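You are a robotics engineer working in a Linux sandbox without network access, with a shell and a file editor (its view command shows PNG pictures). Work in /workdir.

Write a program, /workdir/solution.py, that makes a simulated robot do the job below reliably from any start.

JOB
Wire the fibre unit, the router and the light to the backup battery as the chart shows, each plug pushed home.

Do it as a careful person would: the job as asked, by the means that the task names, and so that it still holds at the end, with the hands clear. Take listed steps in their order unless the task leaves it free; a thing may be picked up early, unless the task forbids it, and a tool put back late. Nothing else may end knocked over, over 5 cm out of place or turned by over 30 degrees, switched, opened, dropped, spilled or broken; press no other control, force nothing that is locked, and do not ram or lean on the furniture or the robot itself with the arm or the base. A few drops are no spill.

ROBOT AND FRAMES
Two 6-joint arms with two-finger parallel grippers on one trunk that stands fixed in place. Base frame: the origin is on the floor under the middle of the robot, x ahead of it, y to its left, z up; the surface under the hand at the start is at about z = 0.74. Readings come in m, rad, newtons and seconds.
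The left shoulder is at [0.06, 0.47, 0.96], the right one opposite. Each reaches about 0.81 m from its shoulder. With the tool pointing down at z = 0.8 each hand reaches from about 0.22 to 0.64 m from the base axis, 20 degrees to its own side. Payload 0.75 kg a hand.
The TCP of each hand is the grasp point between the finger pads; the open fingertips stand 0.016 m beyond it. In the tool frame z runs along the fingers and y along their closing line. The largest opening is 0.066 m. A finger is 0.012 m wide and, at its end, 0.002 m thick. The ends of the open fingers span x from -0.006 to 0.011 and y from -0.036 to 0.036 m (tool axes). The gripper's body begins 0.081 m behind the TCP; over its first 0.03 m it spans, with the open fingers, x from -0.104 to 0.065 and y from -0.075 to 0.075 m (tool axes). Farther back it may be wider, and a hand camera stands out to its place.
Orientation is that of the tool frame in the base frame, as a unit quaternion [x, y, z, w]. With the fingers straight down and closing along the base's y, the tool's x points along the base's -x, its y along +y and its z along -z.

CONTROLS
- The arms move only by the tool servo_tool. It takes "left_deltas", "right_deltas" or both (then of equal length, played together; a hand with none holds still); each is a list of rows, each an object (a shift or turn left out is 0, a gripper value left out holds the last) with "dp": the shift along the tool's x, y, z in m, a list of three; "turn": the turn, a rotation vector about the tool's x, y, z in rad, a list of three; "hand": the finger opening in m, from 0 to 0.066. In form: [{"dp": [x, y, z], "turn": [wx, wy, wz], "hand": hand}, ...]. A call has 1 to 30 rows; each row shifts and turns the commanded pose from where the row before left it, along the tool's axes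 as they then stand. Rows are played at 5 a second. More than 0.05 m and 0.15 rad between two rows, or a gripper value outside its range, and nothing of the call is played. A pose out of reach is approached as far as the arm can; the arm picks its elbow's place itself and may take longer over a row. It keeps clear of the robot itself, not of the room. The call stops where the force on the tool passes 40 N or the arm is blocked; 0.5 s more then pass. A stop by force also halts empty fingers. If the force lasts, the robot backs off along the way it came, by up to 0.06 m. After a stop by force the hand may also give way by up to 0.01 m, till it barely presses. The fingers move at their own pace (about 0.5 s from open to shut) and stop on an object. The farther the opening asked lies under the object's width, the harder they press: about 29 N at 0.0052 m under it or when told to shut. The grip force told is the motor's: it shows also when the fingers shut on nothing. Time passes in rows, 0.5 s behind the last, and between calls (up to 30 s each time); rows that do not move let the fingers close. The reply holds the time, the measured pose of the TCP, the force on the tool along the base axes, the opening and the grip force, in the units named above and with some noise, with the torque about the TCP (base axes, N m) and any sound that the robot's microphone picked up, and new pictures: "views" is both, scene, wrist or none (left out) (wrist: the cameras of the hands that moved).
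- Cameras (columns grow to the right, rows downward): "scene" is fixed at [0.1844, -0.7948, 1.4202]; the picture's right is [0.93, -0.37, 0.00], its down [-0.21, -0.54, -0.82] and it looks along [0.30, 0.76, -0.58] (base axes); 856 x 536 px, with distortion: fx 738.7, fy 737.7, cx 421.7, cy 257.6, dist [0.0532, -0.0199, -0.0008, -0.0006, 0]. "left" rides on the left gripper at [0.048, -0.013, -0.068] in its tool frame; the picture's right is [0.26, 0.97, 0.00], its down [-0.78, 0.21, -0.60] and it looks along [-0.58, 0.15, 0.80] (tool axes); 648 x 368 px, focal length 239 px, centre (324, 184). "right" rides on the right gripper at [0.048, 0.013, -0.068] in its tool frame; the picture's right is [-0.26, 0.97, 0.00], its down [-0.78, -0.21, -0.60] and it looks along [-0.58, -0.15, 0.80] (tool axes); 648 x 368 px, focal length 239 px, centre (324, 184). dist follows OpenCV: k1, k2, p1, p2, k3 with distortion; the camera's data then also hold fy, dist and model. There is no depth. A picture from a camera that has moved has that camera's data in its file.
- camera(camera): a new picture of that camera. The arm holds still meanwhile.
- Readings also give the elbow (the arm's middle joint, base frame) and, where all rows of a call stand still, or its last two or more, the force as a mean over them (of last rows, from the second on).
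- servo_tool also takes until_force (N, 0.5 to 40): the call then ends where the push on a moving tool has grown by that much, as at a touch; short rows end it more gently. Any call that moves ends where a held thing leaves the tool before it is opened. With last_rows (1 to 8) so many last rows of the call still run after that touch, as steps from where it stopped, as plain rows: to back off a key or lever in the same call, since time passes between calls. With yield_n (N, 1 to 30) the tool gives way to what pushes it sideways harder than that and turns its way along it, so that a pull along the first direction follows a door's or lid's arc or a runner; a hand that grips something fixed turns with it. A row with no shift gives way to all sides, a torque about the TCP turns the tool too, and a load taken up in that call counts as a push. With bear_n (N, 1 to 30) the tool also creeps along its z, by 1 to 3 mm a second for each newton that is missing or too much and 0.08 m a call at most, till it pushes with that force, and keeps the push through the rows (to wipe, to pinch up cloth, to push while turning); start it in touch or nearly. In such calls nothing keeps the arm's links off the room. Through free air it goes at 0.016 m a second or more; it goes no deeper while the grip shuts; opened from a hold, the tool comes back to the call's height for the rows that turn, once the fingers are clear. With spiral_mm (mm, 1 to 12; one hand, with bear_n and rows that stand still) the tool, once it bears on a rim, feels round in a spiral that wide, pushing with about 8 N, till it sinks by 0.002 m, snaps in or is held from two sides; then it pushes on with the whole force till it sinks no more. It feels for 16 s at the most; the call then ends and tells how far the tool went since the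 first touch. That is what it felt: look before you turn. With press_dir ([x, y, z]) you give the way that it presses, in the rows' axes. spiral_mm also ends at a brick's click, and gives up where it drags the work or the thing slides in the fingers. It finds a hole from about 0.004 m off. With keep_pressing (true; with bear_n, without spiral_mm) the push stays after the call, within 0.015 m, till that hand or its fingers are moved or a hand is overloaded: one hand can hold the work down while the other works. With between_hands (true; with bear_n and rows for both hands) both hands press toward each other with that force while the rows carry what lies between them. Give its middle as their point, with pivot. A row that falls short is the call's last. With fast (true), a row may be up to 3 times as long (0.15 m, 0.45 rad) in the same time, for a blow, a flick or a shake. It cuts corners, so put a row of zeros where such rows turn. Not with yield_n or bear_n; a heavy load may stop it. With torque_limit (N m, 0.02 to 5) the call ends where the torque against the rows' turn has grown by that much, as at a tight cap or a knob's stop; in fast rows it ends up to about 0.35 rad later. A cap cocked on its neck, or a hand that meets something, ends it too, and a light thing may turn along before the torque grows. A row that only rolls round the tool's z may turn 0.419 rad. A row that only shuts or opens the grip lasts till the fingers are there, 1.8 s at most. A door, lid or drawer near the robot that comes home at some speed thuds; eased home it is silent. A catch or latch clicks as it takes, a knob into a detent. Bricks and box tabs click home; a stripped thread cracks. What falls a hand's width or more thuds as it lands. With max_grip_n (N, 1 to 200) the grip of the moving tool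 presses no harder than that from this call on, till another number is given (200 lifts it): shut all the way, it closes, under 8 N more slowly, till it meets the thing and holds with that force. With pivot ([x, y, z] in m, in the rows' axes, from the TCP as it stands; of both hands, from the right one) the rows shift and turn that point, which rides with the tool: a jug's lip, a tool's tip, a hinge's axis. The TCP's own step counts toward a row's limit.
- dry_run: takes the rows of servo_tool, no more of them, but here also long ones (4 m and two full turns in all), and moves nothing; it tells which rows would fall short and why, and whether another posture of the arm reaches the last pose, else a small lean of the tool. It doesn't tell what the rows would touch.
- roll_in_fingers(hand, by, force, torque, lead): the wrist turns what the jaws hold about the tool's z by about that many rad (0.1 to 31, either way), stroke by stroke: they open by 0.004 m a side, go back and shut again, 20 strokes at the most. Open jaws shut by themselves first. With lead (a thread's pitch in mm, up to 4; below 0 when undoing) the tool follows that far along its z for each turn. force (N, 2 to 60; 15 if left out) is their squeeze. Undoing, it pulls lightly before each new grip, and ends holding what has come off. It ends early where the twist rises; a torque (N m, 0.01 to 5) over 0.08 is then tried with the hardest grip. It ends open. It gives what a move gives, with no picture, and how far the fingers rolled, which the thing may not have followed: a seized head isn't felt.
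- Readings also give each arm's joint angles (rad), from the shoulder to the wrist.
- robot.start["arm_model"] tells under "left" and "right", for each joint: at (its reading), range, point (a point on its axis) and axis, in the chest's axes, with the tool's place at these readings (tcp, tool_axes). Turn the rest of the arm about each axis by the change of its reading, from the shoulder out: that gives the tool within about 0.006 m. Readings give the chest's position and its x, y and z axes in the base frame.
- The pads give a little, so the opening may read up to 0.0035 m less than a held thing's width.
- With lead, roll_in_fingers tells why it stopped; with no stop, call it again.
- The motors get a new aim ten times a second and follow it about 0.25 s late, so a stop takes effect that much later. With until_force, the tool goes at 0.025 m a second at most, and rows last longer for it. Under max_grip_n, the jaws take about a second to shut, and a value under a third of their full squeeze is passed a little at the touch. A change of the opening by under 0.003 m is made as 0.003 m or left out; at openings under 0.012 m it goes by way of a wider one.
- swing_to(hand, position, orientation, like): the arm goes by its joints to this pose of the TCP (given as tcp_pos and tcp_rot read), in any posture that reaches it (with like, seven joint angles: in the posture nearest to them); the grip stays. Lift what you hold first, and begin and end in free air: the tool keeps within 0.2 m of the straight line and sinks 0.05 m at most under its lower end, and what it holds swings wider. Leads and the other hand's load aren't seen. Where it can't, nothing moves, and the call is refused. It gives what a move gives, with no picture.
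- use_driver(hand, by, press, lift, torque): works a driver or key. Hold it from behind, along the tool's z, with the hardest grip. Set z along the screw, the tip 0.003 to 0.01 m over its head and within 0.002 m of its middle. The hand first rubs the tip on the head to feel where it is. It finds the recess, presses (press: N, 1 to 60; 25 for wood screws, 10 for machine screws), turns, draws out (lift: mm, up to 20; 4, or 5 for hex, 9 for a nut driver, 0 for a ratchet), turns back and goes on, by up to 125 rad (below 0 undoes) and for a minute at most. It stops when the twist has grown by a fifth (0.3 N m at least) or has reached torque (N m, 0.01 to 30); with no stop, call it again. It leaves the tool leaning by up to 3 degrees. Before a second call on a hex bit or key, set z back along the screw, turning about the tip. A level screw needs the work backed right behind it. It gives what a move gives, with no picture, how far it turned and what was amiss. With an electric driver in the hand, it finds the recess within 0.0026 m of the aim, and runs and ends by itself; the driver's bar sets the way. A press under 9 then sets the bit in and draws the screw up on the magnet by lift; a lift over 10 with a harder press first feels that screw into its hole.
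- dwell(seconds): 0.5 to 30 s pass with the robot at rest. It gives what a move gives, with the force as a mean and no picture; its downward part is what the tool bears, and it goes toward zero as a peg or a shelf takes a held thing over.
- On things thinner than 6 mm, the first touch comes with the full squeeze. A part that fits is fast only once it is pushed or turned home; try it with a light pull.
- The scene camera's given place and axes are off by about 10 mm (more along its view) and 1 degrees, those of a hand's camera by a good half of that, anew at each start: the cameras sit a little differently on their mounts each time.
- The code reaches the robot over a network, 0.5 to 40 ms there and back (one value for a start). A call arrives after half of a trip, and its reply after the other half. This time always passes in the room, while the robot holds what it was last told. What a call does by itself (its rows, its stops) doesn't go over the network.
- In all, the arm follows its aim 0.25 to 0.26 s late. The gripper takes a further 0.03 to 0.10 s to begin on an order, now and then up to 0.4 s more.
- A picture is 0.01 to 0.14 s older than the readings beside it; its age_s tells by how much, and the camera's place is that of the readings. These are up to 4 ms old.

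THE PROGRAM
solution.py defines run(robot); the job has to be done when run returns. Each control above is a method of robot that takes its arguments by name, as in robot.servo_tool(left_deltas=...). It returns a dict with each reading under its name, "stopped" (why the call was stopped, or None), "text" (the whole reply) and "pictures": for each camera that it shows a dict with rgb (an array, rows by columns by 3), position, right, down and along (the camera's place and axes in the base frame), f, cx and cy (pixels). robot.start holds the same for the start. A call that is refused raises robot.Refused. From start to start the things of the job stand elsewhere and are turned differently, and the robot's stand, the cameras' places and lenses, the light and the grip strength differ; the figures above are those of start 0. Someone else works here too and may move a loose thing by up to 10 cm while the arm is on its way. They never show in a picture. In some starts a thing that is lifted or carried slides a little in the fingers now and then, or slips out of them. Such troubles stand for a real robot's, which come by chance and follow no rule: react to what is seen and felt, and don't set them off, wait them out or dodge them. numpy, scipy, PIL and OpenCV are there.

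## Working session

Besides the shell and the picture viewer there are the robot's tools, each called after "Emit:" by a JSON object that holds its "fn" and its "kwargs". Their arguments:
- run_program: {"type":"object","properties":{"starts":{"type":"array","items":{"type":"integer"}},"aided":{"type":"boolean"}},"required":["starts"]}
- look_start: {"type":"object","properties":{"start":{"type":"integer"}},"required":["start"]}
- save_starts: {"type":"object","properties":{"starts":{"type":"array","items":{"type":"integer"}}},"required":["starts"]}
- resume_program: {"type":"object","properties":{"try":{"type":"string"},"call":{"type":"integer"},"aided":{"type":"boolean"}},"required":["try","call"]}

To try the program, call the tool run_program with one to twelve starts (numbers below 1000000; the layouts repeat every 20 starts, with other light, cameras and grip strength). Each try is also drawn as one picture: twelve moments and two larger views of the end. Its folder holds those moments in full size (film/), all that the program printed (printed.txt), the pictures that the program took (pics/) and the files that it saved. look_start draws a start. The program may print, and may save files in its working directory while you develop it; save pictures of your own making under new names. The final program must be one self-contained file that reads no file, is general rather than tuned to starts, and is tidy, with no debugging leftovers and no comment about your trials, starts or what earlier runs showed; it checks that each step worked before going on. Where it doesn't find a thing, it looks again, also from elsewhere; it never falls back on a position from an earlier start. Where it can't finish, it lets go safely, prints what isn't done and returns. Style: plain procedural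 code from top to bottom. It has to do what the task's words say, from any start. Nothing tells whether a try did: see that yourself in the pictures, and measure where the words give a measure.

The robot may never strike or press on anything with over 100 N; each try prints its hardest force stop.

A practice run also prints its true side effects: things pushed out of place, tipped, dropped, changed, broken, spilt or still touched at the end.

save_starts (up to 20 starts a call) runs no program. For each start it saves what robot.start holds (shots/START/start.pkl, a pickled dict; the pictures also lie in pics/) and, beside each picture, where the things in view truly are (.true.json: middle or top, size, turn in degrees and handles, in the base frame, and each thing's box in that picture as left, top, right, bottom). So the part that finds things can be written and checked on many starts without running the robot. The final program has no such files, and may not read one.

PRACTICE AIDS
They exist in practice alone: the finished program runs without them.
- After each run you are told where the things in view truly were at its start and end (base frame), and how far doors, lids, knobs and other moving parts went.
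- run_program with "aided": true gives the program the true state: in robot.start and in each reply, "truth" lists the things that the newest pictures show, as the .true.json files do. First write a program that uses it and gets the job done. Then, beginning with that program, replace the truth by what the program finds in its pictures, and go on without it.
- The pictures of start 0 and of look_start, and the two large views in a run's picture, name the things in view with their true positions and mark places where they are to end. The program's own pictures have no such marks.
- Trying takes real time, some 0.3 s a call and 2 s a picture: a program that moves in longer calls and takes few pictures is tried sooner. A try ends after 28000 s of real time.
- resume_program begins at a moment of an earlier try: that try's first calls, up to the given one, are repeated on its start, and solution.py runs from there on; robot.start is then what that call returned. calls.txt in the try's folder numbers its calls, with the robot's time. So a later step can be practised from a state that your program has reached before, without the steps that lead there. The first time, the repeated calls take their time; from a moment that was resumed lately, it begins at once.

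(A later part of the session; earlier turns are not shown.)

```bash
cd /workdir; wc -l dev/v_*.py dev/hooks.py dev/trace.py; cat dev/build.sh
```

```text
  156 dev/v_arm.py
  184 dev/v_core.py
  241 dev/v_job.py
  163 dev/v_plan.py
   50 dev/v_plug.py
   99 dev/v_row.py
  197 dev/v_see.py
   34 dev/hooks.py
   37 dev/trace.py
 1161 total
#!/bin/sh
# build.sh main.py [hooks]  -> ../solution.py
cd /workdir/dev; cat v_core.py v_row.py v_plug.py v_arm.py v_see.py v_plan.py v_job.py "$@" > ../solution.py; python3 -m py_compile ../solution.py
```

```bash
cd /workdir/dev; cat v_core.py v_row.py v_plug.py
```

```text
import itertools

import cv2
import numpy as np
from scipy.spatial.transform import Rotation

Trouble = RuntimeError  # a step that did not go as planned


# ---------------------------------------------------------------- geometry

def unit(v):
    return v / np.linalg.norm(v, axis=-1, keepdims=True)


def frame(position=(0, 0, 0), turn=(0, 0, 0)):
    """A pose as a 4 x 4 matrix; turn is a rotation vector or a matrix."""
    pose = np.eye(4)
    turn = np.asarray(turn, float)
    pose[:3, :3] = (Rotation.from_rotvec(turn) if turn.ndim == 1 else Rotation.from_matrix(turn)).as_matrix()
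    pose[:3, 3] = position
    return pose


def inv(pose):
    return np.linalg.inv(pose)


def carry(pose, points):
    """Points taken through one pose, or through each of a stack of poses."""
    return np.asarray(points, float) @ np.swapaxes(pose[..., :3, :3], -1, -2) + (
        pose[:3, 3] if pose.ndim == 2 else pose[:, None, :3, 3])


def twist(step):
    """The pose, or the stack of poses, given by a shift and a rotation vector."""
    step = np.asarray(step, float)
    pose = np.zeros(step.shape[:-1] + (4, 4))
    pose[..., :3, :3] = Rotation.from_rotvec(step[..., 3:]).as_matrix()
    pose[..., :3, 3] = step[..., :3]
    pose[..., 3, 3] = 1
    return pose


def untwist(pose):
    return np.r_[pose[:3, 3], Rotation.from_matrix(pose[:3, :3]).as_rotvec()]


def box(xs, ys, zs, radius=0.0):
    """A convex part: the corners of a box and the radius by which they are rounded."""
    inner = [(min(s) + radius, max(s) - radius) for s in (xs, ys, zs)]
    return np.unique(np.array(list(itertools.product(*inner)), float), axis=0), radius


def disc(x, radius, y=0.0, z=0.0):
    a = np.arange(12) * np.pi / 6
    return np.c_[np.full(12, x), y + radius * np.cos(a), z + radius * np.sin(a)]


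def rim(eye, part):
    """The edges of a convex part that form its outline from eye, with their outward normals."""
    corners, radius = part
    rays = corners - eye
    ahead = unit(unit(rays).mean(0))
    across = np.linalg.svd(ahead[None])[2][1:]
    flat = rays @ across.T / np.maximum(rays @ ahead, 1e-4)[:, None]
    across_out = np.sign(np.cross(across[0], across[1]) @ ahead)
    first = corners[cv2.convexHull(flat.astype(np.float32) * 1000, returnPoints=False).ravel()]
    second = np.roll(first, -1, 0)
    out = across_out * unit(np.cross(second - first, first - eye))
    return first + out * radius, second + out * radius, out


def covered(eye, part, points, margin=0.0):
    """Which points lie, as seen from eye, within a part's outline widened by margin (rad)."""
    first, second, out = rim(eye, part)
    rays = unit(points - eye)
    inside = (rays @ unit(np.cross(second - eye, first - eye)).T
              * np.sign(np.sum(np.cross(second - eye, first - eye) * out, 1)) < margin).all(-1)
    centre = unit(part[0].mean(0) - eye)
    spread = np.arccos(np.clip(unit(np.r_[first, second] - eye) @ centre, -1, 1)).max()
    return inside & (rays @ centre > np.cos(spread + max(margin, 0) + 0.01))


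def outline(eye, part, spacing, contrast=(0, 0, 0), weight=1.0, behind=()):
    """Rows of point, outward normal, expected colour step and weight along a part's visible outline."""
    rows = []
    for a, b, out in zip(*rim(eye, part)):
        length = np.linalg.norm(np.cross(unit(a - eye), unit(b - eye)))
        count = max(1, min(int(length / spacing), 14))
        for t in (np.arange(count) + 0.75) / (count + 0.5):
            rows.append(np.r_[a + t * (b - a), out, contrast, weight * min(1.0, length / spacing)])
    rows = np.array(rows)
    for other in behind:
        rows = rows[~covered(eye, other, rows[:, :3], 0.006)]
    return rows


# ---------------------------------------------------------------- pictures

def project(view, points):
    """Pixels of points given in the camera's frame; what lies behind it falls off the picture."""
    depth = points[..., 2:]
    pixels = points[..., :2] / np.maximum(depth, 1e-3) * view['f'] + view['centre']
    return np.where(depth > 0.02, pixels, -99.0)


def sample(image, pixels):
    flat = pixels.reshape(-1, 2).astype(np.float32)
    padded = np.r_[flat, np.zeros((-len(flat) % 512 + 512, 2), np.float32)].reshape(-1, 512, 2)
    values = cv2.remap(image, padded, None, cv2.INTER_LINEAR, borderMode=cv2.BORDER_CONSTANT)
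    return values.reshape(padded.size // 2, -1)[:len(flat)].reshape(pixels.shape[:-1] + image.shape[2:])


def find_edges(view, pose, rows, reach):
    """For each outline row: where the picture has that edge, its normal there, and whether it was in view."""
    pixels = project(view, carry(pose, rows[:, :3]))
    eye = inv(pose)[:3, 3]
    along = project(view, carry(pose, rows[:, :3] + 1e-4 * np.cross(rows[:, 3:6], unit(rows[:, :3] - eye)))) - pixels
    along = along / (np.linalg.norm(along, axis=1, keepdims=True) + 1e-9)
    normal = along[:, ::-1] * (1, -1)
    outward = project(view, carry(pose, rows[:, :3] + 1e-4 * rows[:, 3:6])) - pixels
    normal *= np.sign(np.sum(normal * outward, 1))[:, None]
    steps = np.arange(-2 * reach - 2, 2 * reach + 2.1, 0.5)
    lines = pixels[:, None] + normal[:, None] * steps[:, None]
    colours = sum(sample(view['rgb'], lines + along[:, None] * side) for side in (-1, 0, 1)) / 3
    clear = sample(view['clear'], lines) > 0.99
    change = colours[:, :-2] - colours[:, 2:]
    strength = np.linalg.norm(change, axis=2)
    expected = np.einsum('nsc,nc->ns', change, rows[:, 6:9])
    known = np.abs(rows[:, 6:9]).sum(1, keepdims=True) > 0
    strength = np.where(known, np.maximum(expected, 0) / (np.linalg.norm(rows[:, 6:9], axis=1, keepdims=True) + 1e-9), strength)
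    peak = (strength[:, 1:-1] >= strength[:, 2:]) & (strength[:, 1:-1] > strength[:, :-2]) & clear[:, :-4] & clear[:, 4:]
    best = 1 + (np.sqrt(strength[:, 1:-1]) * peak * np.exp(-0.5 * (steps[2:-2] / reach) ** 2)).argmax(1)
    index = np.arange(len(rows))
    before, at, after = (strength[index, best + k] for k in (-1, 0, 1))
    offset = steps[best + 1] + np.clip(0.25 * (before - after) / np.minimum(before - 2 * at + after, -1e-6), -0.5, 0.5)
    seen = sample(view['clear'], pixels) > 0.99
    sure = seen * peak[index, best - 1] * np.clip((at - 1.5) / 5, 0, 1)
    return pixels + normal * offset[:, None], normal, seen, sure


def fit_outline(view, prior, spread, outlines, reaches, start=None, pivot=(0, 0, 0)):
    """Fit a thing's pose in the camera's frame to the picture's edges.

    spread is how far the pose may lie from prior, along and about the thing's axes at pivot.
    Gives the pose, the share of the outline in view that lies on an edge, how much of it is in view,
    and the information that the edges gave.
    """
    pose = prior if start is None else start
    shift = frame(pivot)
    stiffness = np.diag(1 / np.square(spread)) if np.ndim(spread) == 1 else np.linalg.inv(spread)
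    for reach in reaches:
        rows = outlines(inv(pose)[:3, 3])
        found, normal, seen, sure = find_edges(view, pose, rows, reach)
        for _ in range(4):
            points = carry(pose, rows[:, :3])
            miss = np.sum((project(view, points) - found) * normal, 1)
            depth = np.maximum(points[:, 2:], 0.02)
            pull = view['f'] / depth * np.c_[normal, -np.sum(normal * points[:, :2], 1, keepdims=True) / depth]
            pull = pull @ pose[:3, :3]
            slope = np.c_[pull, np.cross(rows[:, :3] - pivot, pull)]
            weight = rows[:, 9] * sure / (1 + (miss / (0.35 * reach)) ** 2) / (0.5 * reach) ** 2
            information = slope.T @ (weight[:, None] * slope)
            away = untwist(inv(prior @ shift) @ pose @ shift)
            step = -np.linalg.solve(information + stiffness, slope.T @ (weight * miss) + stiffness @ away)
            pose = pose @ shift @ twist(step) @ inv(shift)
    amount = np.sum(rows[:, 9] * seen)
    share = np.sum(rows[:, 9] * (sure > 0.2) * (np.abs(miss) < 1.0)) / (amount + 1e-9)
    return dict(pose=pose, share=share, amount=amount, information=information)


def search_pose(score, prior, spread, pivot=(0, 0, 0), rounds=10, count=200, caution=0.003):
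    """The pose near prior that scores best, by sampling ever closer round the best samples."""
    random = np.random.default_rng(0)
    shift = frame(pivot)
    root = np.diag(spread) if np.ndim(spread) == 1 else np.linalg.cholesky(spread)
    mean, cover = np.zeros(6), np.eye(6)
    for _ in range(rounds):
        steps = random.multivariate_normal(mean, cover, count)
        scores = score(prior @ shift @ twist(steps @ root.T) @ inv(shift)) - caution * np.sum(steps ** 2, 1)
        best = steps[np.argsort(-scores)[:count // 8]]
        mean, cover = best.mean(0), 0.7 * np.cov(best.T) + 0.3 * cover
    return prior @ shift @ twist(root @ mean) @ inv(shift)

# ---------------------------------------------------------------- shapes of the things
# The row's frame lies on the table under the devices' fronts: x into them, y to the left, z up.
DEVICES = {  # right side, left side, depth, height, colour of the front
    'fibre': (0.2052, 0.3190, 0.080, 0.070, (200, 190, 180)),
    'router': (0.0356, 0.1678, 0.095, 0.068, (55, 50, 48)),
    'battery': (-0.1815, -0.0033, 0.100, 0.0785, (60, 85, 60)),
    'light': (-0.2983, -0.2242, 0.072, 0.065, (170, 120, 25))}
SOCKET_HEIGHT = 0.0361
SOCKETS = {  # place along the row, the lead that the chart gives it, device, colour of its plate
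    'fibre 9 V': (0.2907, 'red', 'fibre', (150, 140, 130)),
    'fibre data': (0.2345, 'blue', 'fibre', (180, 145, 60)),
    'router data': (0.1363, 'blue', 'router', (180, 145, 60)),
    'router 12 V': (0.0685, 'black', 'router', (150, 135, 120)),
    'battery 12 V': (-0.0360, 'black', 'battery', (150, 135, 120)),
    'battery 9 V': (-0.0921, 'red', 'battery', (150, 135, 120)),
    'battery 5 V': (-0.1481, 'white', 'battery', (150, 135, 120)),
    'light 5 V': (-0.2616, 'white', 'light', (150, 135, 120))}
PLATE = (0.0130, 0.0100)
HOLES = {'red': (0.0031, 0.0031), 'black': (0.0031, 0.0031), 'white': (0.00665, 0.0028), 'blue': (0.0065, 0.00445)}
ROUND = ('red', 'black')
WOOD = (190, 145, 95)
TALL_PARTS = [box((0.012, 0.06), (-0.286, -0.237), (0, 0.125)), box((0.072, 0.1), (0.036, 0.168), (0, 0.145))]  # lamp, aerials
DEVICE_PARTS = [box((0, depth), (right, left), (0.0016, height), 0.0034) for right, left, depth, height, _ in DEVICES.values()]


def finger_parts(width):
    """Wedge and knuckle of both fingers in the tool's frame."""
    wedge = np.array([(-1.2, 0, 16.1), (-1.2, 1.6, 16.1), (8.5, 0.1, 16.4), (8.5, 1.6, 16.4),
                      (-22.5, 5.8, -42), (-22.5, 27.2, -42), (20.3, 4.9, -42), (20.3, 27.2, -42)]) / 1000
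    knuckle = np.array([(18.1 + 12.5 * np.cos(a), y, -52.8 + 12.5 * np.sin(a)) for a in np.arange(12) * np.pi / 6 for y in (7, 25)]
                       + [(-20, 6, -36), (-34, 9, -75), (-34, 30, -75)]) / 1000
    return [((corners + (0, width / 2, 0)) * (1, side, 1), 0.0) for corners in (wedge, knuckle) for side in (-1, 1)]


def finger_outline(eye, width):
    rows = np.vstack([outline(eye, part, 0.015, (-1, -1, -1)) for part in finger_parts(width)[:2]])
    return rows[rows[:, 2] > -0.02]


def row_outline(eye):
    rows = []
    for y, lead, device, plate_colour in SOCKETS.values():
        if eye[0] > -0.2 * abs(eye[1] - y):
            continue
        plate, hole = (box((0, 0), (y - w, y + w), (SOCKET_HEIGHT - h, SOCKET_HEIGHT + h)) for w, h in (PLATE, HOLES[lead]))
        if lead in ROUND:
            hole = disc(0, HOLES[lead][0] * 1.02, y, SOCKET_HEIGHT), 0.0
        rows.append(outline(eye, plate, 0.018, np.subtract(plate_colour, DEVICES[device][4])))
        rows.append(outline(eye, hole, 0.012, (-1, -1, -1)))
    for part in DEVICE_PARTS:
        nearer = [other for other in DEVICE_PARTS if abs(other[0][:, 1].mean() - eye[1]) < abs(part[0][:, 1].mean() - eye[1])]
        rows.append(outline(eye, part, 0.03, weight=0.15, behind=nearer))
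    return np.vstack(rows)


def row_surface():
    """Points on the devices and on the table before them, and their rough colours."""
    points, colours = [], []
    for right, left, depth, height, colour in DEVICES.values():
        for y in np.arange(right + 0.003, left, 0.005):
            for z in np.arange(0.003, height, 0.005):
                plates = [s[3] for s in SOCKETS.values() if abs(y - s[0]) < PLATE[0] and abs(z - SOCKET_HEIGHT) < PLATE[1]]
                points.append((0, y, z))
                colours.append(plates[0] if plates else colour)
            for x in np.arange(0.004, 0.6 * depth, 0.008):
                points.append((x, y, height))
                colours.append(np.multiply(colour, 1.25))
    for y in np.arange(-0.34, 0.36, 0.005):
        beside = not any(d[0] - 0.004 < y < d[1] + 0.004 for d in DEVICES.values())
        for x in (-0.005, -0.012, -0.02) + beside * (0.003, 0.01, 0.02):
            points.append((x, y, 0))
            colours.append(WOOD)
    return np.array(points), tones(np.array(colours))


def tones(rgb):
    """Brightness and two hues on a scale on which exposure and colour cast are mere offsets."""
    logs = np.log(np.asarray(rgb, np.float32) + 20)
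    return np.stack([logs.mean(-1), 2 * (logs[..., 0] - logs[..., 1]), 1.5 * (logs[..., 1] - logs[..., 2])], -1)


ROW_POINTS, ROW_TONES = row_surface()


def row_likeness(view, prior):
    """A function that tells for poses of the row how well its colours agree with the picture."""
    image = cv2.GaussianBlur(tones(view['rgb']), (0, 0), 1.5)
    pixels = project(view, carry(prior, ROW_POINTS))
    near = np.flatnonzero((np.abs(pixels - view['centre']) < view['centre'] + 60).all(1))
    near = np.random.default_rng(0).permutation(near)[:700]

    def score(poses):
        pixels = project(view, carry(poses, ROW_POINTS[near]))
        weight = sample(view['clear'], pixels)[..., None]
        total = weight.sum(1, keepdims=True) + 1e-6
        seen, model = ((t - (t * weight).sum(1, keepdims=True) / total) * weight for t in (sample(image, pixels), ROW_TONES[near]))
        return (seen * model).sum((1, 2)) / np.sqrt((seen ** 2).sum((1, 2)) * (model ** 2).sum((1, 2)) + 400)
    return score


# A plug's frame lies in the middle of its body's front: x the way it goes in, z up.
BODY_LENGTH, BODY_HEIGHT, BOOT_LENGTH, CABLE_RADIUS = 0.028, 0.013, 0.0115, 0.00225
PLUGS = {  # width of the body; length, width and height of the tip; colour step at its outline against wood
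    'red': (0.013, 0.010, 0.0052, 0.0052, (0.6, -1, -0.1)),
    'black': (0.013, 0.010, 0.0052, 0.0052, (-1, -1, -0.5)),
    'white': (0.017, 0.009, 0.0123, 0.0046, (-0.5, 0, 1)),
    'blue': (0.016, 0.012, 0.012, 0.0077, (-1, -0.2, 0.9))}
CABLES = {'red': 0.46, 'black': 0.24, 'white': 0.24, 'blue': 0.225}  # length between the plugs
PLUG_MIDDLE = (-0.014, 0, 0)


def plug_parts(lead):
    """Body, tip, boot and the first bit of cable."""
    width, length, across, up, _ = PLUGS[lead]
    back = -BODY_LENGTH - BOOT_LENGTH
    tip = box((-0.003, length), (-across / 2, across / 2), (-up / 2, up / 2), 0.0005)
    if lead in ROUND:
        tip = np.r_[disc(0, across / 2), disc(length, across / 2)], 0.0
    return [box((-BODY_LENGTH, 0), (-width / 2, width / 2), (-BODY_HEIGHT / 2, BODY_HEIGHT / 2), 0.0017), tip,
            (np.r_[disc(-BODY_LENGTH, 0.0043), disc(back, 0.0026)], 0.0),
            (np.r_[disc(back, CABLE_RADIUS), disc(back - 0.012, CABLE_RADIUS)], 0.0)]


PLUG_PARTS = {lead: plug_parts(lead) for lead in PLUGS}


def plug_outline(eye, lead):
    body, tip, boot, cable = PLUG_PARTS[lead]
    step = PLUGS[lead][4]
    rows = outline(eye, body, 0.012, step, 1.0, [tip, boot] if eye[0] > 0 else [boot])
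    mirroring = (np.abs(rows[:, 4]) > 0.93) & (rows[:, 2] < -0.004)  # a side seen at a slant takes the table's colour
    return np.vstack([rows[~mirroring], outline(eye, tip, 0.012, (0, 0, 0), 0.5, [body]),
                      outline(eye, boot, 0.012, step, 0.7, [body, cable])])


def lead_colours(rgb):
    """How much each pixel has each lead's colour, from 0 to 1, judged against the table's wood."""
    def above(value, limit, softness):
        return 0.5 + 0.5 * np.tanh((value - limit) / (2 * softness))

    logs = np.log(rgb + 8)
    wooden = (np.abs(logs[..., 0] - logs[..., 2] - 0.72) < 0.38) & (logs[..., 0] - logs[..., 1] < 0.45) & (rgb[..., 0] > 90)
    wood = np.median(logs[wooden], 0) if wooden.any() else np.log(np.float32(WOOD))
    red, green, blue = np.moveaxis(logs - wood, -1, 0)
    return {'red': above(red - green, 0.35, 0.07),
            'black': above(-green, 0.85, 0.12) * above(blue - red, 0.1, 0.07) * above(red - blue, -1, 0.1),
            'white': above(green, -0.6, 0.1) * above(blue - red, 0.28, 0.05) * above(red - blue, -1, 0.1),
            'blue': above(blue - red, 1.05, 0.1)}
```

```bash
cd /workdir/dev; cat v_arm.py v_see.py
```

```text
# ---------------------------------------------------------------- the arms
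# The joints' readings are off by fixed amounts. Each arm keeps a belief of those, of the row's place in the
# base frame and of a small local error, and every picture of the row corrects it. All goals are true poses
# of the tool in the row's frame.
JOINTS = [0, 1, 3, 4, 5, 6]
ROW, OFFSETS, LOCAL = slice(0, 4), slice(4, 10), slice(10, 16)
FIRST_BELIEF = np.r_[0.55, 0.0, 0.74, np.zeros(13)]
FIRST_DOUBT = np.r_[0.06, 0.06, 0.004, 0.02, 0.015, 0.015, 0.015, 0.04, 0.04, 0.05, [0.0012] * 3, [0.006] * 3]
PLAY = np.array([0.004, 0.016, 0.007, 0.003, 0.003, 0.003])  # how far friction lets each joint trail its aim
STIFFNESS = np.array([125, 265, 330, 70, 150, 20])  # N m per rad
WIDE = 0.066


def new_arm(robot, hand):
    start = robot.start
    model = start['arm_model'][hand]
    chest = frame(start['chest position'], np.transpose(start['chest axes']))
    arm = dict(robot=robot, hand=hand, side=1 if hand == 'left' else -1,
               at=np.array(model['at'])[JOINTS], limits=np.array(model['range'])[JOINTS],
               points=carry(chest, model['point'])[JOINTS], axes=unit(np.array(model['axis'])[JOINTS]) @ chest[:3, :3].T,
               tool=chest @ frame(model['tcp'], np.transpose(model['tool_axes'])),
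               belief=FIRST_BELIEF.copy(), doubt=np.diag(FIRST_DOUBT ** 2), play=PLAY.copy(), lean=np.zeros(6),
               heard='', held=None)
    take_readings(arm, start)
    picture = start['pictures'][hand]
    camera = frame(picture['position'], np.transpose([picture['right'], picture['down'], picture['along']]))
    arm.update(aim=arm['joints'], looked_from=tool_pose(arm), mount=inv(camera) @ forward(arm, arm['joints'])[0])
    return arm


def forward(arm, joints):
    """The tool's pose in the base frame at these joint angles, and its derivative."""
    turn, shift, axes, points = np.eye(3), np.zeros(3), [], []
    for axis, point, angle in zip(arm['axes'], arm['points'], joints - arm['at']):
        axes.append(turn @ axis)
        points.append(turn @ point + shift)
        turn = turn @ cv2.Rodrigues(axis * angle)[0]
        shift = points[-1] - turn @ point
    pose = np.r_[np.c_[turn, shift], [[0, 0, 0, 1]]] @ arm['tool']
    return pose, np.c_[np.cross(axes, pose[:3, 3] - points), axes].T


def inverse(arm, pose, joints):
    """The joint angles near the given ones that put the tool at a pose in the base frame, or None."""
    for _ in range(25):
        now, slope = forward(arm, joints)
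        miss = np.r_[pose[:3, 3] - now[:3, 3], cv2.Rodrigues(pose[:3, :3] @ now[:3, :3].T)[0].ravel()]
        if np.abs(miss).max() < 2e-5:
            return joints
        step = np.linalg.solve(slope.T @ slope + 1e-6 * np.eye(6), slope.T @ miss)
        joints = np.clip(joints + step / max(1, np.abs(step).max() / 0.4), *arm['limits'].T)
    return None


def take_readings(arm, reply):
    hand = arm['hand']
    joints = np.array(reply[hand + '_joint angles'])[JOINTS]
    pose, slope = forward(arm, joints)
    miss = np.r_[reply[hand + '_tcp_pos'] - pose[:3, 3], 0, 0, 0]
    arm['joints'] = joints + np.linalg.solve(slope.T @ slope + 1e-4 * np.eye(6), slope.T @ miss)
    arm['width'] = reply[hand + '_grip_width']
    arm['force'] = np.array(reply[hand + '_contact_force'])


def row_pose(belief):
    return frame(belief[:3], (0, 0, belief[3]))


def tool_pose(arm, belief=None):
    belief = arm['belief'] if belief is None else belief
    return inv(row_pose(belief)) @ forward(arm, arm['joints'] + belief[OFFSETS])[0] @ twist(belief[LOCAL])


def joints_for(arm, pose, near):
    """The readings at which the tool truly stands at a pose, or None."""
    belief = arm['belief']
    joints = inverse(arm, row_pose(belief) @ pose @ inv(twist(belief[LOCAL])), near + belief[OFFSETS])
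    return None if joints is None else joints - belief[OFFSETS]


def hand_pose(position, yaw=0.0, tilt=0.0, roll=0.0):
    """The fingers pointing down, tilted toward the heading yaw and rolled about it, with the camera behind."""
    return frame(position, Rotation.from_euler('ZXY', (yaw, roll, np.pi - tilt)).as_matrix())


def shifted(pose, shift):
    return frame(shift) @ pose


def between(first, last, step, angle):
    """Poses along the straight way from one pose to another, without the first."""
    shift, turn = last[:3, 3] - first[:3, 3], untwist(inv(first) @ last)[3:]
    count = int(max(np.linalg.norm(shift) / step, np.linalg.norm(turn) / angle)) + 1
    return [shifted(first @ frame(turn=turn * t), shift * t) for t in np.arange(1, count + 1) / count]


def through(poses, step=0.025, angle=0.1):
    return [pose for first, last in zip(poses, poses[1:]) for pose in between(first, last, step, angle)]


def servo(arm, rows, **options):
    reply = arm['robot'].servo_tool(**{arm['hand'] + '_deltas': rows}, **options)
    take_readings(arm, reply)
    arm['heard'] += str(reply.get('heard') or '')
    if reply['stopped']:
        arm.update(aim=arm['joints'], lean=np.zeros(6))
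    return reply


def drive(arm, poses, grip=None, free=True, load=0.0, **options):
    """Take the tool through poses, leading each joint by its play; in free air, learn that play."""
    joints, lean, aims = arm['joints'], arm['lean'], [arm['aim']]
    goal, driven = joints, np.zeros(6, bool)
    for pose in poses:
        goal = joints_for(arm, pose, goal)
        if goal is None:
            raise Trouble('a pose is out of reach')
        moves = np.abs(goal - joints) > 0.0012
        lean = np.where(moves, np.sign(goal - joints), lean)
        joints, driven = np.where(moves, goal, joints), driven | moves
        aims.append(np.where(moves, goal + lean * arm['play'], aims[-1]) if free else goal + lean * arm['play'] + load / STIFFNESS)
    aimed = through([forward(arm, aim)[0] for aim in aims], 0.048, 0.145)
    steps = [untwist(inv(a) @ b) for a, b in zip([forward(arm, aims[0])[0]] + aimed, aimed)]
    rows = [{'dp': step[:3].tolist(), 'turn': step[3:].tolist()} for step in steps] + [{}] * free
    if grip is not None:
        rows[0]['hand'] = grip
    arm.update(aim=aims[-1], lean=lean)
    for first in range(0, len(rows), 30):
        reply = servo(arm, rows[first:first + 30], **options)
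        if reply['stopped']:
            return reply
    if free:
        short = np.clip(joints - arm['joints'], -0.03, 0.03) * driven * 0.4
        arm.update(aim=arm['aim'] - short, play=np.clip(arm['play'] + lean * short, 0.001, 0.04))
    return reply


def move(arm, *poses, step=0.025, grip=None):
    """Go through free air by straight lines."""
    reply = drive(arm, through([tool_pose(arm), *poses], step), grip)
    if reply['stopped']:
        raise Trouble(reply['stopped'])


def settle(arm, pose, tolerance=0.0008, tries=4):
    for _ in range(tries):
        miss = untwist(inv(pose) @ tool_pose(arm))
        if np.linalg.norm(miss[:3]) < tolerance and np.linalg.norm(miss[3:]) < 0.015:
            return
        move(arm, pose)


def set_grip(arm, width):
    servo(arm, [{'hand': width}, {}])


# ---------------------------------------------------------------- looking

def silhouette(view, pose, parts, margin=2):
    mask = np.zeros(view['rgb'].shape[:2], np.uint8)
    for corners, radius in parts:
        points = carry(pose, corners)
        ahead, behind = points[points[:, 2] > 0.004], points[points[:, 2] <= 0.004]
        if not len(ahead):
            continue
        points = np.vstack([ahead] + [ahead + (far - ahead) * (0.004 - ahead[:, 2:]) / (far[2] - ahead[:, 2:]) for far in behind])
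        hull = cv2.convexHull(np.round(points[:, :2] / points[:, 2:] * view['f'] + view['centre']).astype(np.int32))
        cv2.fillConvexPoly(mask, hull, 1)
        cv2.polylines(mask, [hull], True, 1, int(2 * (margin + radius * view['f'] / max(ahead[:, 2].mean(), 0.05))) + 1)
    return mask > 0


def look(arm, hidden=()):
    """A picture of the hand's camera; clear marks what neither the fingers nor the hidden parts cover."""
    picture = servo(arm, [{}], views='wrist')['pictures'][arm['hand']]
    view = dict(rgb=cv2.GaussianBlur(picture['rgb'].astype(np.float32), (0, 0), 0.6), f=picture['f'],
                centre=np.array([picture['cx'], picture['cy']]) - 0.5)
    view['inside'] = np.pad(np.ones(np.subtract(view['rgb'].shape[:2], 4), np.float32), 2)
    view['clear'] = view['inside'] * ~silhouette(view, arm['mount'], finger_parts(arm['width']) + list(hidden))
    view['colours'] = lead_colours(view['rgb'])
    return view


def camera_pose(arm, belief=None):
    """The row's frame as the hand's camera sees it."""
    return arm['mount'] @ inv(tool_pose(arm, belief))


def find_mount(arm):
    """Find how the camera sits on the hand from the fingers' outline at two openings."""
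    given, eye = arm['mount'], inv(arm['mount'])[:3, 3]
    shots = []
    for width in (0.022, 0.05):
        set_grip(arm, width)
        view = look(arm)
        shots.append((dict(view, clear=view['inside']), arm['width'], cv2.GaussianBlur(tones(view['rgb'])[..., 0], (0, 0), 1.5)))

    def score(poses):
        total = 0
        for view, width, brightness in shots:
            rows = finger_outline(eye, width)
            outer, inner = (sample(brightness, project(view, carry(poses, rows[:, :3] + gap * rows[:, 3:6]))) for gap in (0.0015, -0.0015))
            total = total + np.clip(outer - inner, -1, 1).mean(1) / len(shots)
        return total

    spread = np.array([0.005] * 3 + [0.008] * 3)
    pose = search_pose(score, given, spread, eye, rounds=14, count=300)
    prior, doubt, shares = given, np.diag(spread ** 2), []
    for view, width, _ in shots:
        fit = fit_outline(view, prior, doubt, lambda seen_from: finger_outline(seen_from, width), (4, 3, 2, 1.5, 1, 1), pose, eye)
        pose = prior = fit['pose']
        doubt = np.linalg.inv(np.linalg.inv(doubt) + fit['information'])
        shares.append(fit['share'])
    if min(shares) > 0.6:
        arm['mount'] = pose
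    return min(shares) > 0.6


def find_row(arm, view):
    """Seek the row all over the table, without a belief of where it stands."""
    places = np.array(list(itertools.product(np.arange(0.44, 0.68, 0.008), np.arange(-0.16, 0.161, 0.008))))
    prior = camera_pose(arm)
    scores = row_likeness(view, prior)(prior @ twist(np.c_[places - arm['belief'][:2], np.zeros((len(places), 4))]))
    arm['belief'][:2] = places[scores.argmax()]
    arm['doubt'] = np.diag(np.r_[0.015, 0.015, FIRST_DOUBT[2:]] ** 2)
    return sight_row(arm, view)


def sight_row(arm, view):
    """Correct the arm's belief by the devices in a picture; tells whether they were recognised."""
    moved = untwist(inv(arm['looked_from']) @ tool_pose(arm))
    keep = np.ones(16)
    keep[LOCAL] = np.exp(-0.08 - np.linalg.norm(moved[:3]) / 0.25 - np.linalg.norm(moved[3:]) / 1.5)
    belief = arm['belief'] * keep
    doubt = arm['doubt'] * np.outer(keep, keep) + np.diag((1 - keep ** 2) * FIRST_DOUBT ** 2)
    prior, pivot = camera_pose(arm, belief), tool_pose(arm, belief)[:3, 3]

    def change(pose):
        return untwist(frame(-pivot) @ inv(prior) @ pose @ frame(pivot))

    slope = np.transpose([change(camera_pose(arm, belief + 1e-5 * step)) / 1e-5 for step in np.eye(16)])
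    spread = slope @ doubt @ slope.T
    fit = fit_outline(view, prior, spread, row_outline, (4, 3, 2, 1.5, 1, 1), None, pivot)
    if fit['share'] < 0.8 and fit['amount'] > 15:
        start = search_pose(row_likeness(view, prior), prior, spread * 2, pivot)
        fit = max(fit, fit_outline(view, prior, spread, row_outline, (6, 4, 3, 2, 1.5, 1, 1), start, pivot), key=lambda f: f['share'])
    recognised = fit['share'] > 0.6 and fit['amount'] > 15
    if recognised:
        belief = belief + doubt @ slope.T @ np.linalg.solve(spread, change(fit['pose']))
        gain = doubt @ slope.T @ fit['information'] @ np.linalg.inv(np.eye(6) + spread @ fit['information'])
        doubt = doubt - gain @ slope @ doubt
    arm.update(belief=belief, doubt=(doubt + doubt.T) / 2)
    arm['looked_from'] = tool_pose(arm)
    return recognised


def fit_plug(view, lead, prior, spread, hiders=()):
    """Fit a plug's pose in the camera's frame; hiders are parts, in that frame, that may cover it."""
    def in_sight(pose, points):
        return ~np.any([np.zeros(len(points), bool)] + [covered(np.zeros(3), part, carry(pose, points), 0.008) for part in hiders], 0)

    def outlines(eye):
        rows = plug_outline(eye, lead)
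        return rows[in_sight(start, rows[:, :3])]

    likeness = cv2.GaussianBlur(view['colours'][lead], (0, 0), 1.2) * view['clear']
    body, _, boot, _ = PLUG_PARTS[lead]
    rows = outline(inv(prior)[:3, 3], body, 0.01, behind=[boot])
    inner = np.r_[rows[:, :3] - 0.002 * rows[:, 3:6], [(x, 0, 0) for x in np.linspace(-0.042, -0.004, 20)]]
    outer = rows[:, :3] + 0.002 * rows[:, 3:6]
    inner, outer = inner[in_sight(prior, inner)], outer[in_sight(prior, outer)]

    def score(poses):
        return sample(likeness, project(view, carry(poses, inner))).mean(1) - sample(likeness, project(view, carry(poses, outer))).mean(1)

    start = search_pose(score, prior, spread, PLUG_MIDDLE)
    fits = [fit_outline(view, prior, spread, outlines, (4, 3, 2, 1.5, 1, 1), pose, PLUG_MIDDLE) for pose in (start, prior)]
    fits = [dict(fit, likeness=score(fit['pose'][None])[0]) for fit in fits]
    return max(fits, key=lambda fit: fit['share'] + fit['likeness'])


def sight_plug(arm, view, lead, guess, spread):
    """Fit a plug near a guessed pose in the row's frame."""
    camera = camera_pose(arm)
    fit = fit_plug(view, lead, camera @ guess, spread)
    return dict(fit, pose=inv(camera) @ fit['pose'])


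def sight_held(arm, view, lead, held):
    """Fit the plug between the fingers, in the tool's frame."""
    eye = inv(arm['mount'])[:3, 3]
    fingers = [(carry(arm['mount'], corners), 0.0) for corners, _ in finger_parts(arm['width'])[:2]
               if lead == 'black' or corners[0, 1] * eye[1] > 0]
    fit = fit_plug(dict(view, clear=view['inside']), lead, arm['mount'] @ held, (0.002, 0.0004, 0.002, 0.01, 0.04, 0.012), fingers)
    return dict(fit, pose=inv(arm['mount']) @ fit['pose'])


TABLE = np.stack(np.meshgrid(np.arange(-0.38, 0.08, 0.002), np.arange(-0.58, 0.58, 0.002), 0.008, indexing='ij'), -1)[:, :, 0]
ON_PLUG = np.array([(x, y, 0) for x in (-4, -10, -16, -22) for y in (-3, 3)] + [(x, 0, 0) for x in range(-50, -28, 4)]) / 1000
OFF_PLUG = np.array([(x, 0, 0) for x in (13, 17, 21)] + [(x, side * y, 0) for x, y in ((-7, 16), (-20, 16), (-40, 10), (-46, 10)) for side in (-1, 1)]) / 1000


def socket_pose(name, gap=0.0):
    return frame((-gap, SOCKETS[name][0], SOCKET_HEIGHT))


def look_at_table(arm, filled):
    """A picture in which the devices, and the plugs in the filled sockets, are blanked out."""
    view = look(arm)
    sight_row(arm, view)
    camera = camera_pose(arm)
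    plugs = [(carry(socket_pose(name), corners), radius) for name in filled for corners, radius in PLUG_PARTS[SOCKETS[name][1]][:3]]
    return dict(view, camera=camera, clear=view['clear'] * ~silhouette(view, camera, DEVICE_PARTS + TALL_PARTS + plugs))


def find_plugs(view, lead):
    """The plugs of a lead that a picture shows lying on the table."""
    camera = view['camera']
    eye = inv(camera)[:3, 3]
    colour = view['colours'][lead] * view['clear']
    near = np.linalg.norm(TABLE - eye, axis=2) < min(0.45, 2.2 * eye[2])
    flat = sample(colour, project(view, carry(camera, TABLE))) * near
    blobs = cv2.blur(flat, (5, 5)) - cv2.blur(flat, (21, 21))
    tries = np.array([(x, y, 0, 0, 0, yaw) for yaw in np.radians(np.arange(0, 360, 10))
                      for x in np.arange(-0.008, 0.009, 0.002) for y in np.arange(-0.008, 0.009, 0.002)])
    plugs = []
    while blobs.max() > 0.42 and len(plugs) < 4:
        place = TABLE[np.unravel_index(blobs.argmax(), blobs.shape)]
        blobs[np.linalg.norm(TABLE - place, axis=2) < 0.024] = 0
        poses = frame((*place[:2], BODY_HEIGHT / 2)) @ twist(tries) @ inv(frame(PLUG_MIDDLE))
        on, off = (sample(colour, project(view, carry(camera @ poses, points))).mean(1) for points in (ON_PLUG, OFF_PLUG))
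        best = (on - off).argmax()
        reverse = np.where(np.cos(tries[:, 5] - tries[best, 5]) < 0, on - off, -1).argmax()
        fits = [dict(fit_plug(view, lead, camera @ poses[k], (0.003, 0.003, 0.002, 0.05, 0.05, 0.12)), outline=(on - off)[k])
                for k in (best, reverse) if (on - off)[k] > max(0.4, (on - off)[best] - 0.15)]
        if fits:
            fit = max(fits, key=lambda f: f['share'] + f['likeness'] + f['outline'])
            seen = sample(view['clear'], project(view, carry(fit['pose'], np.r_[ON_PLUG, OFF_PLUG]))).mean()
            plugs.append(dict(fit, lead=lead, pose=inv(camera) @ fit['pose'], merit=(fit['share'] + fit['likeness'] + fit['outline']) / 3 * seen ** 0.5))
    return [plug for plug in plugs if plug['merit'] > 0.5]


def clutter(views, points, but=None):
    """How much each point of the table is taken by leads other than the one named, from 0 to 1."""
    taken, seen = 0, 0
    for view in views:
        pixels = project(view, carry(view['camera'], points))
        weight = sample(view['clear'], pixels) / np.linalg.norm(carry(view['camera'], points), axis=-1) ** 4
        taken = taken + weight * np.max([sample(colour, pixels) for lead, colour in view['colours'].items() if lead != but], 0)
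        seen = seen + weight
    return (taken + 0.5) / (seen + 1)
```

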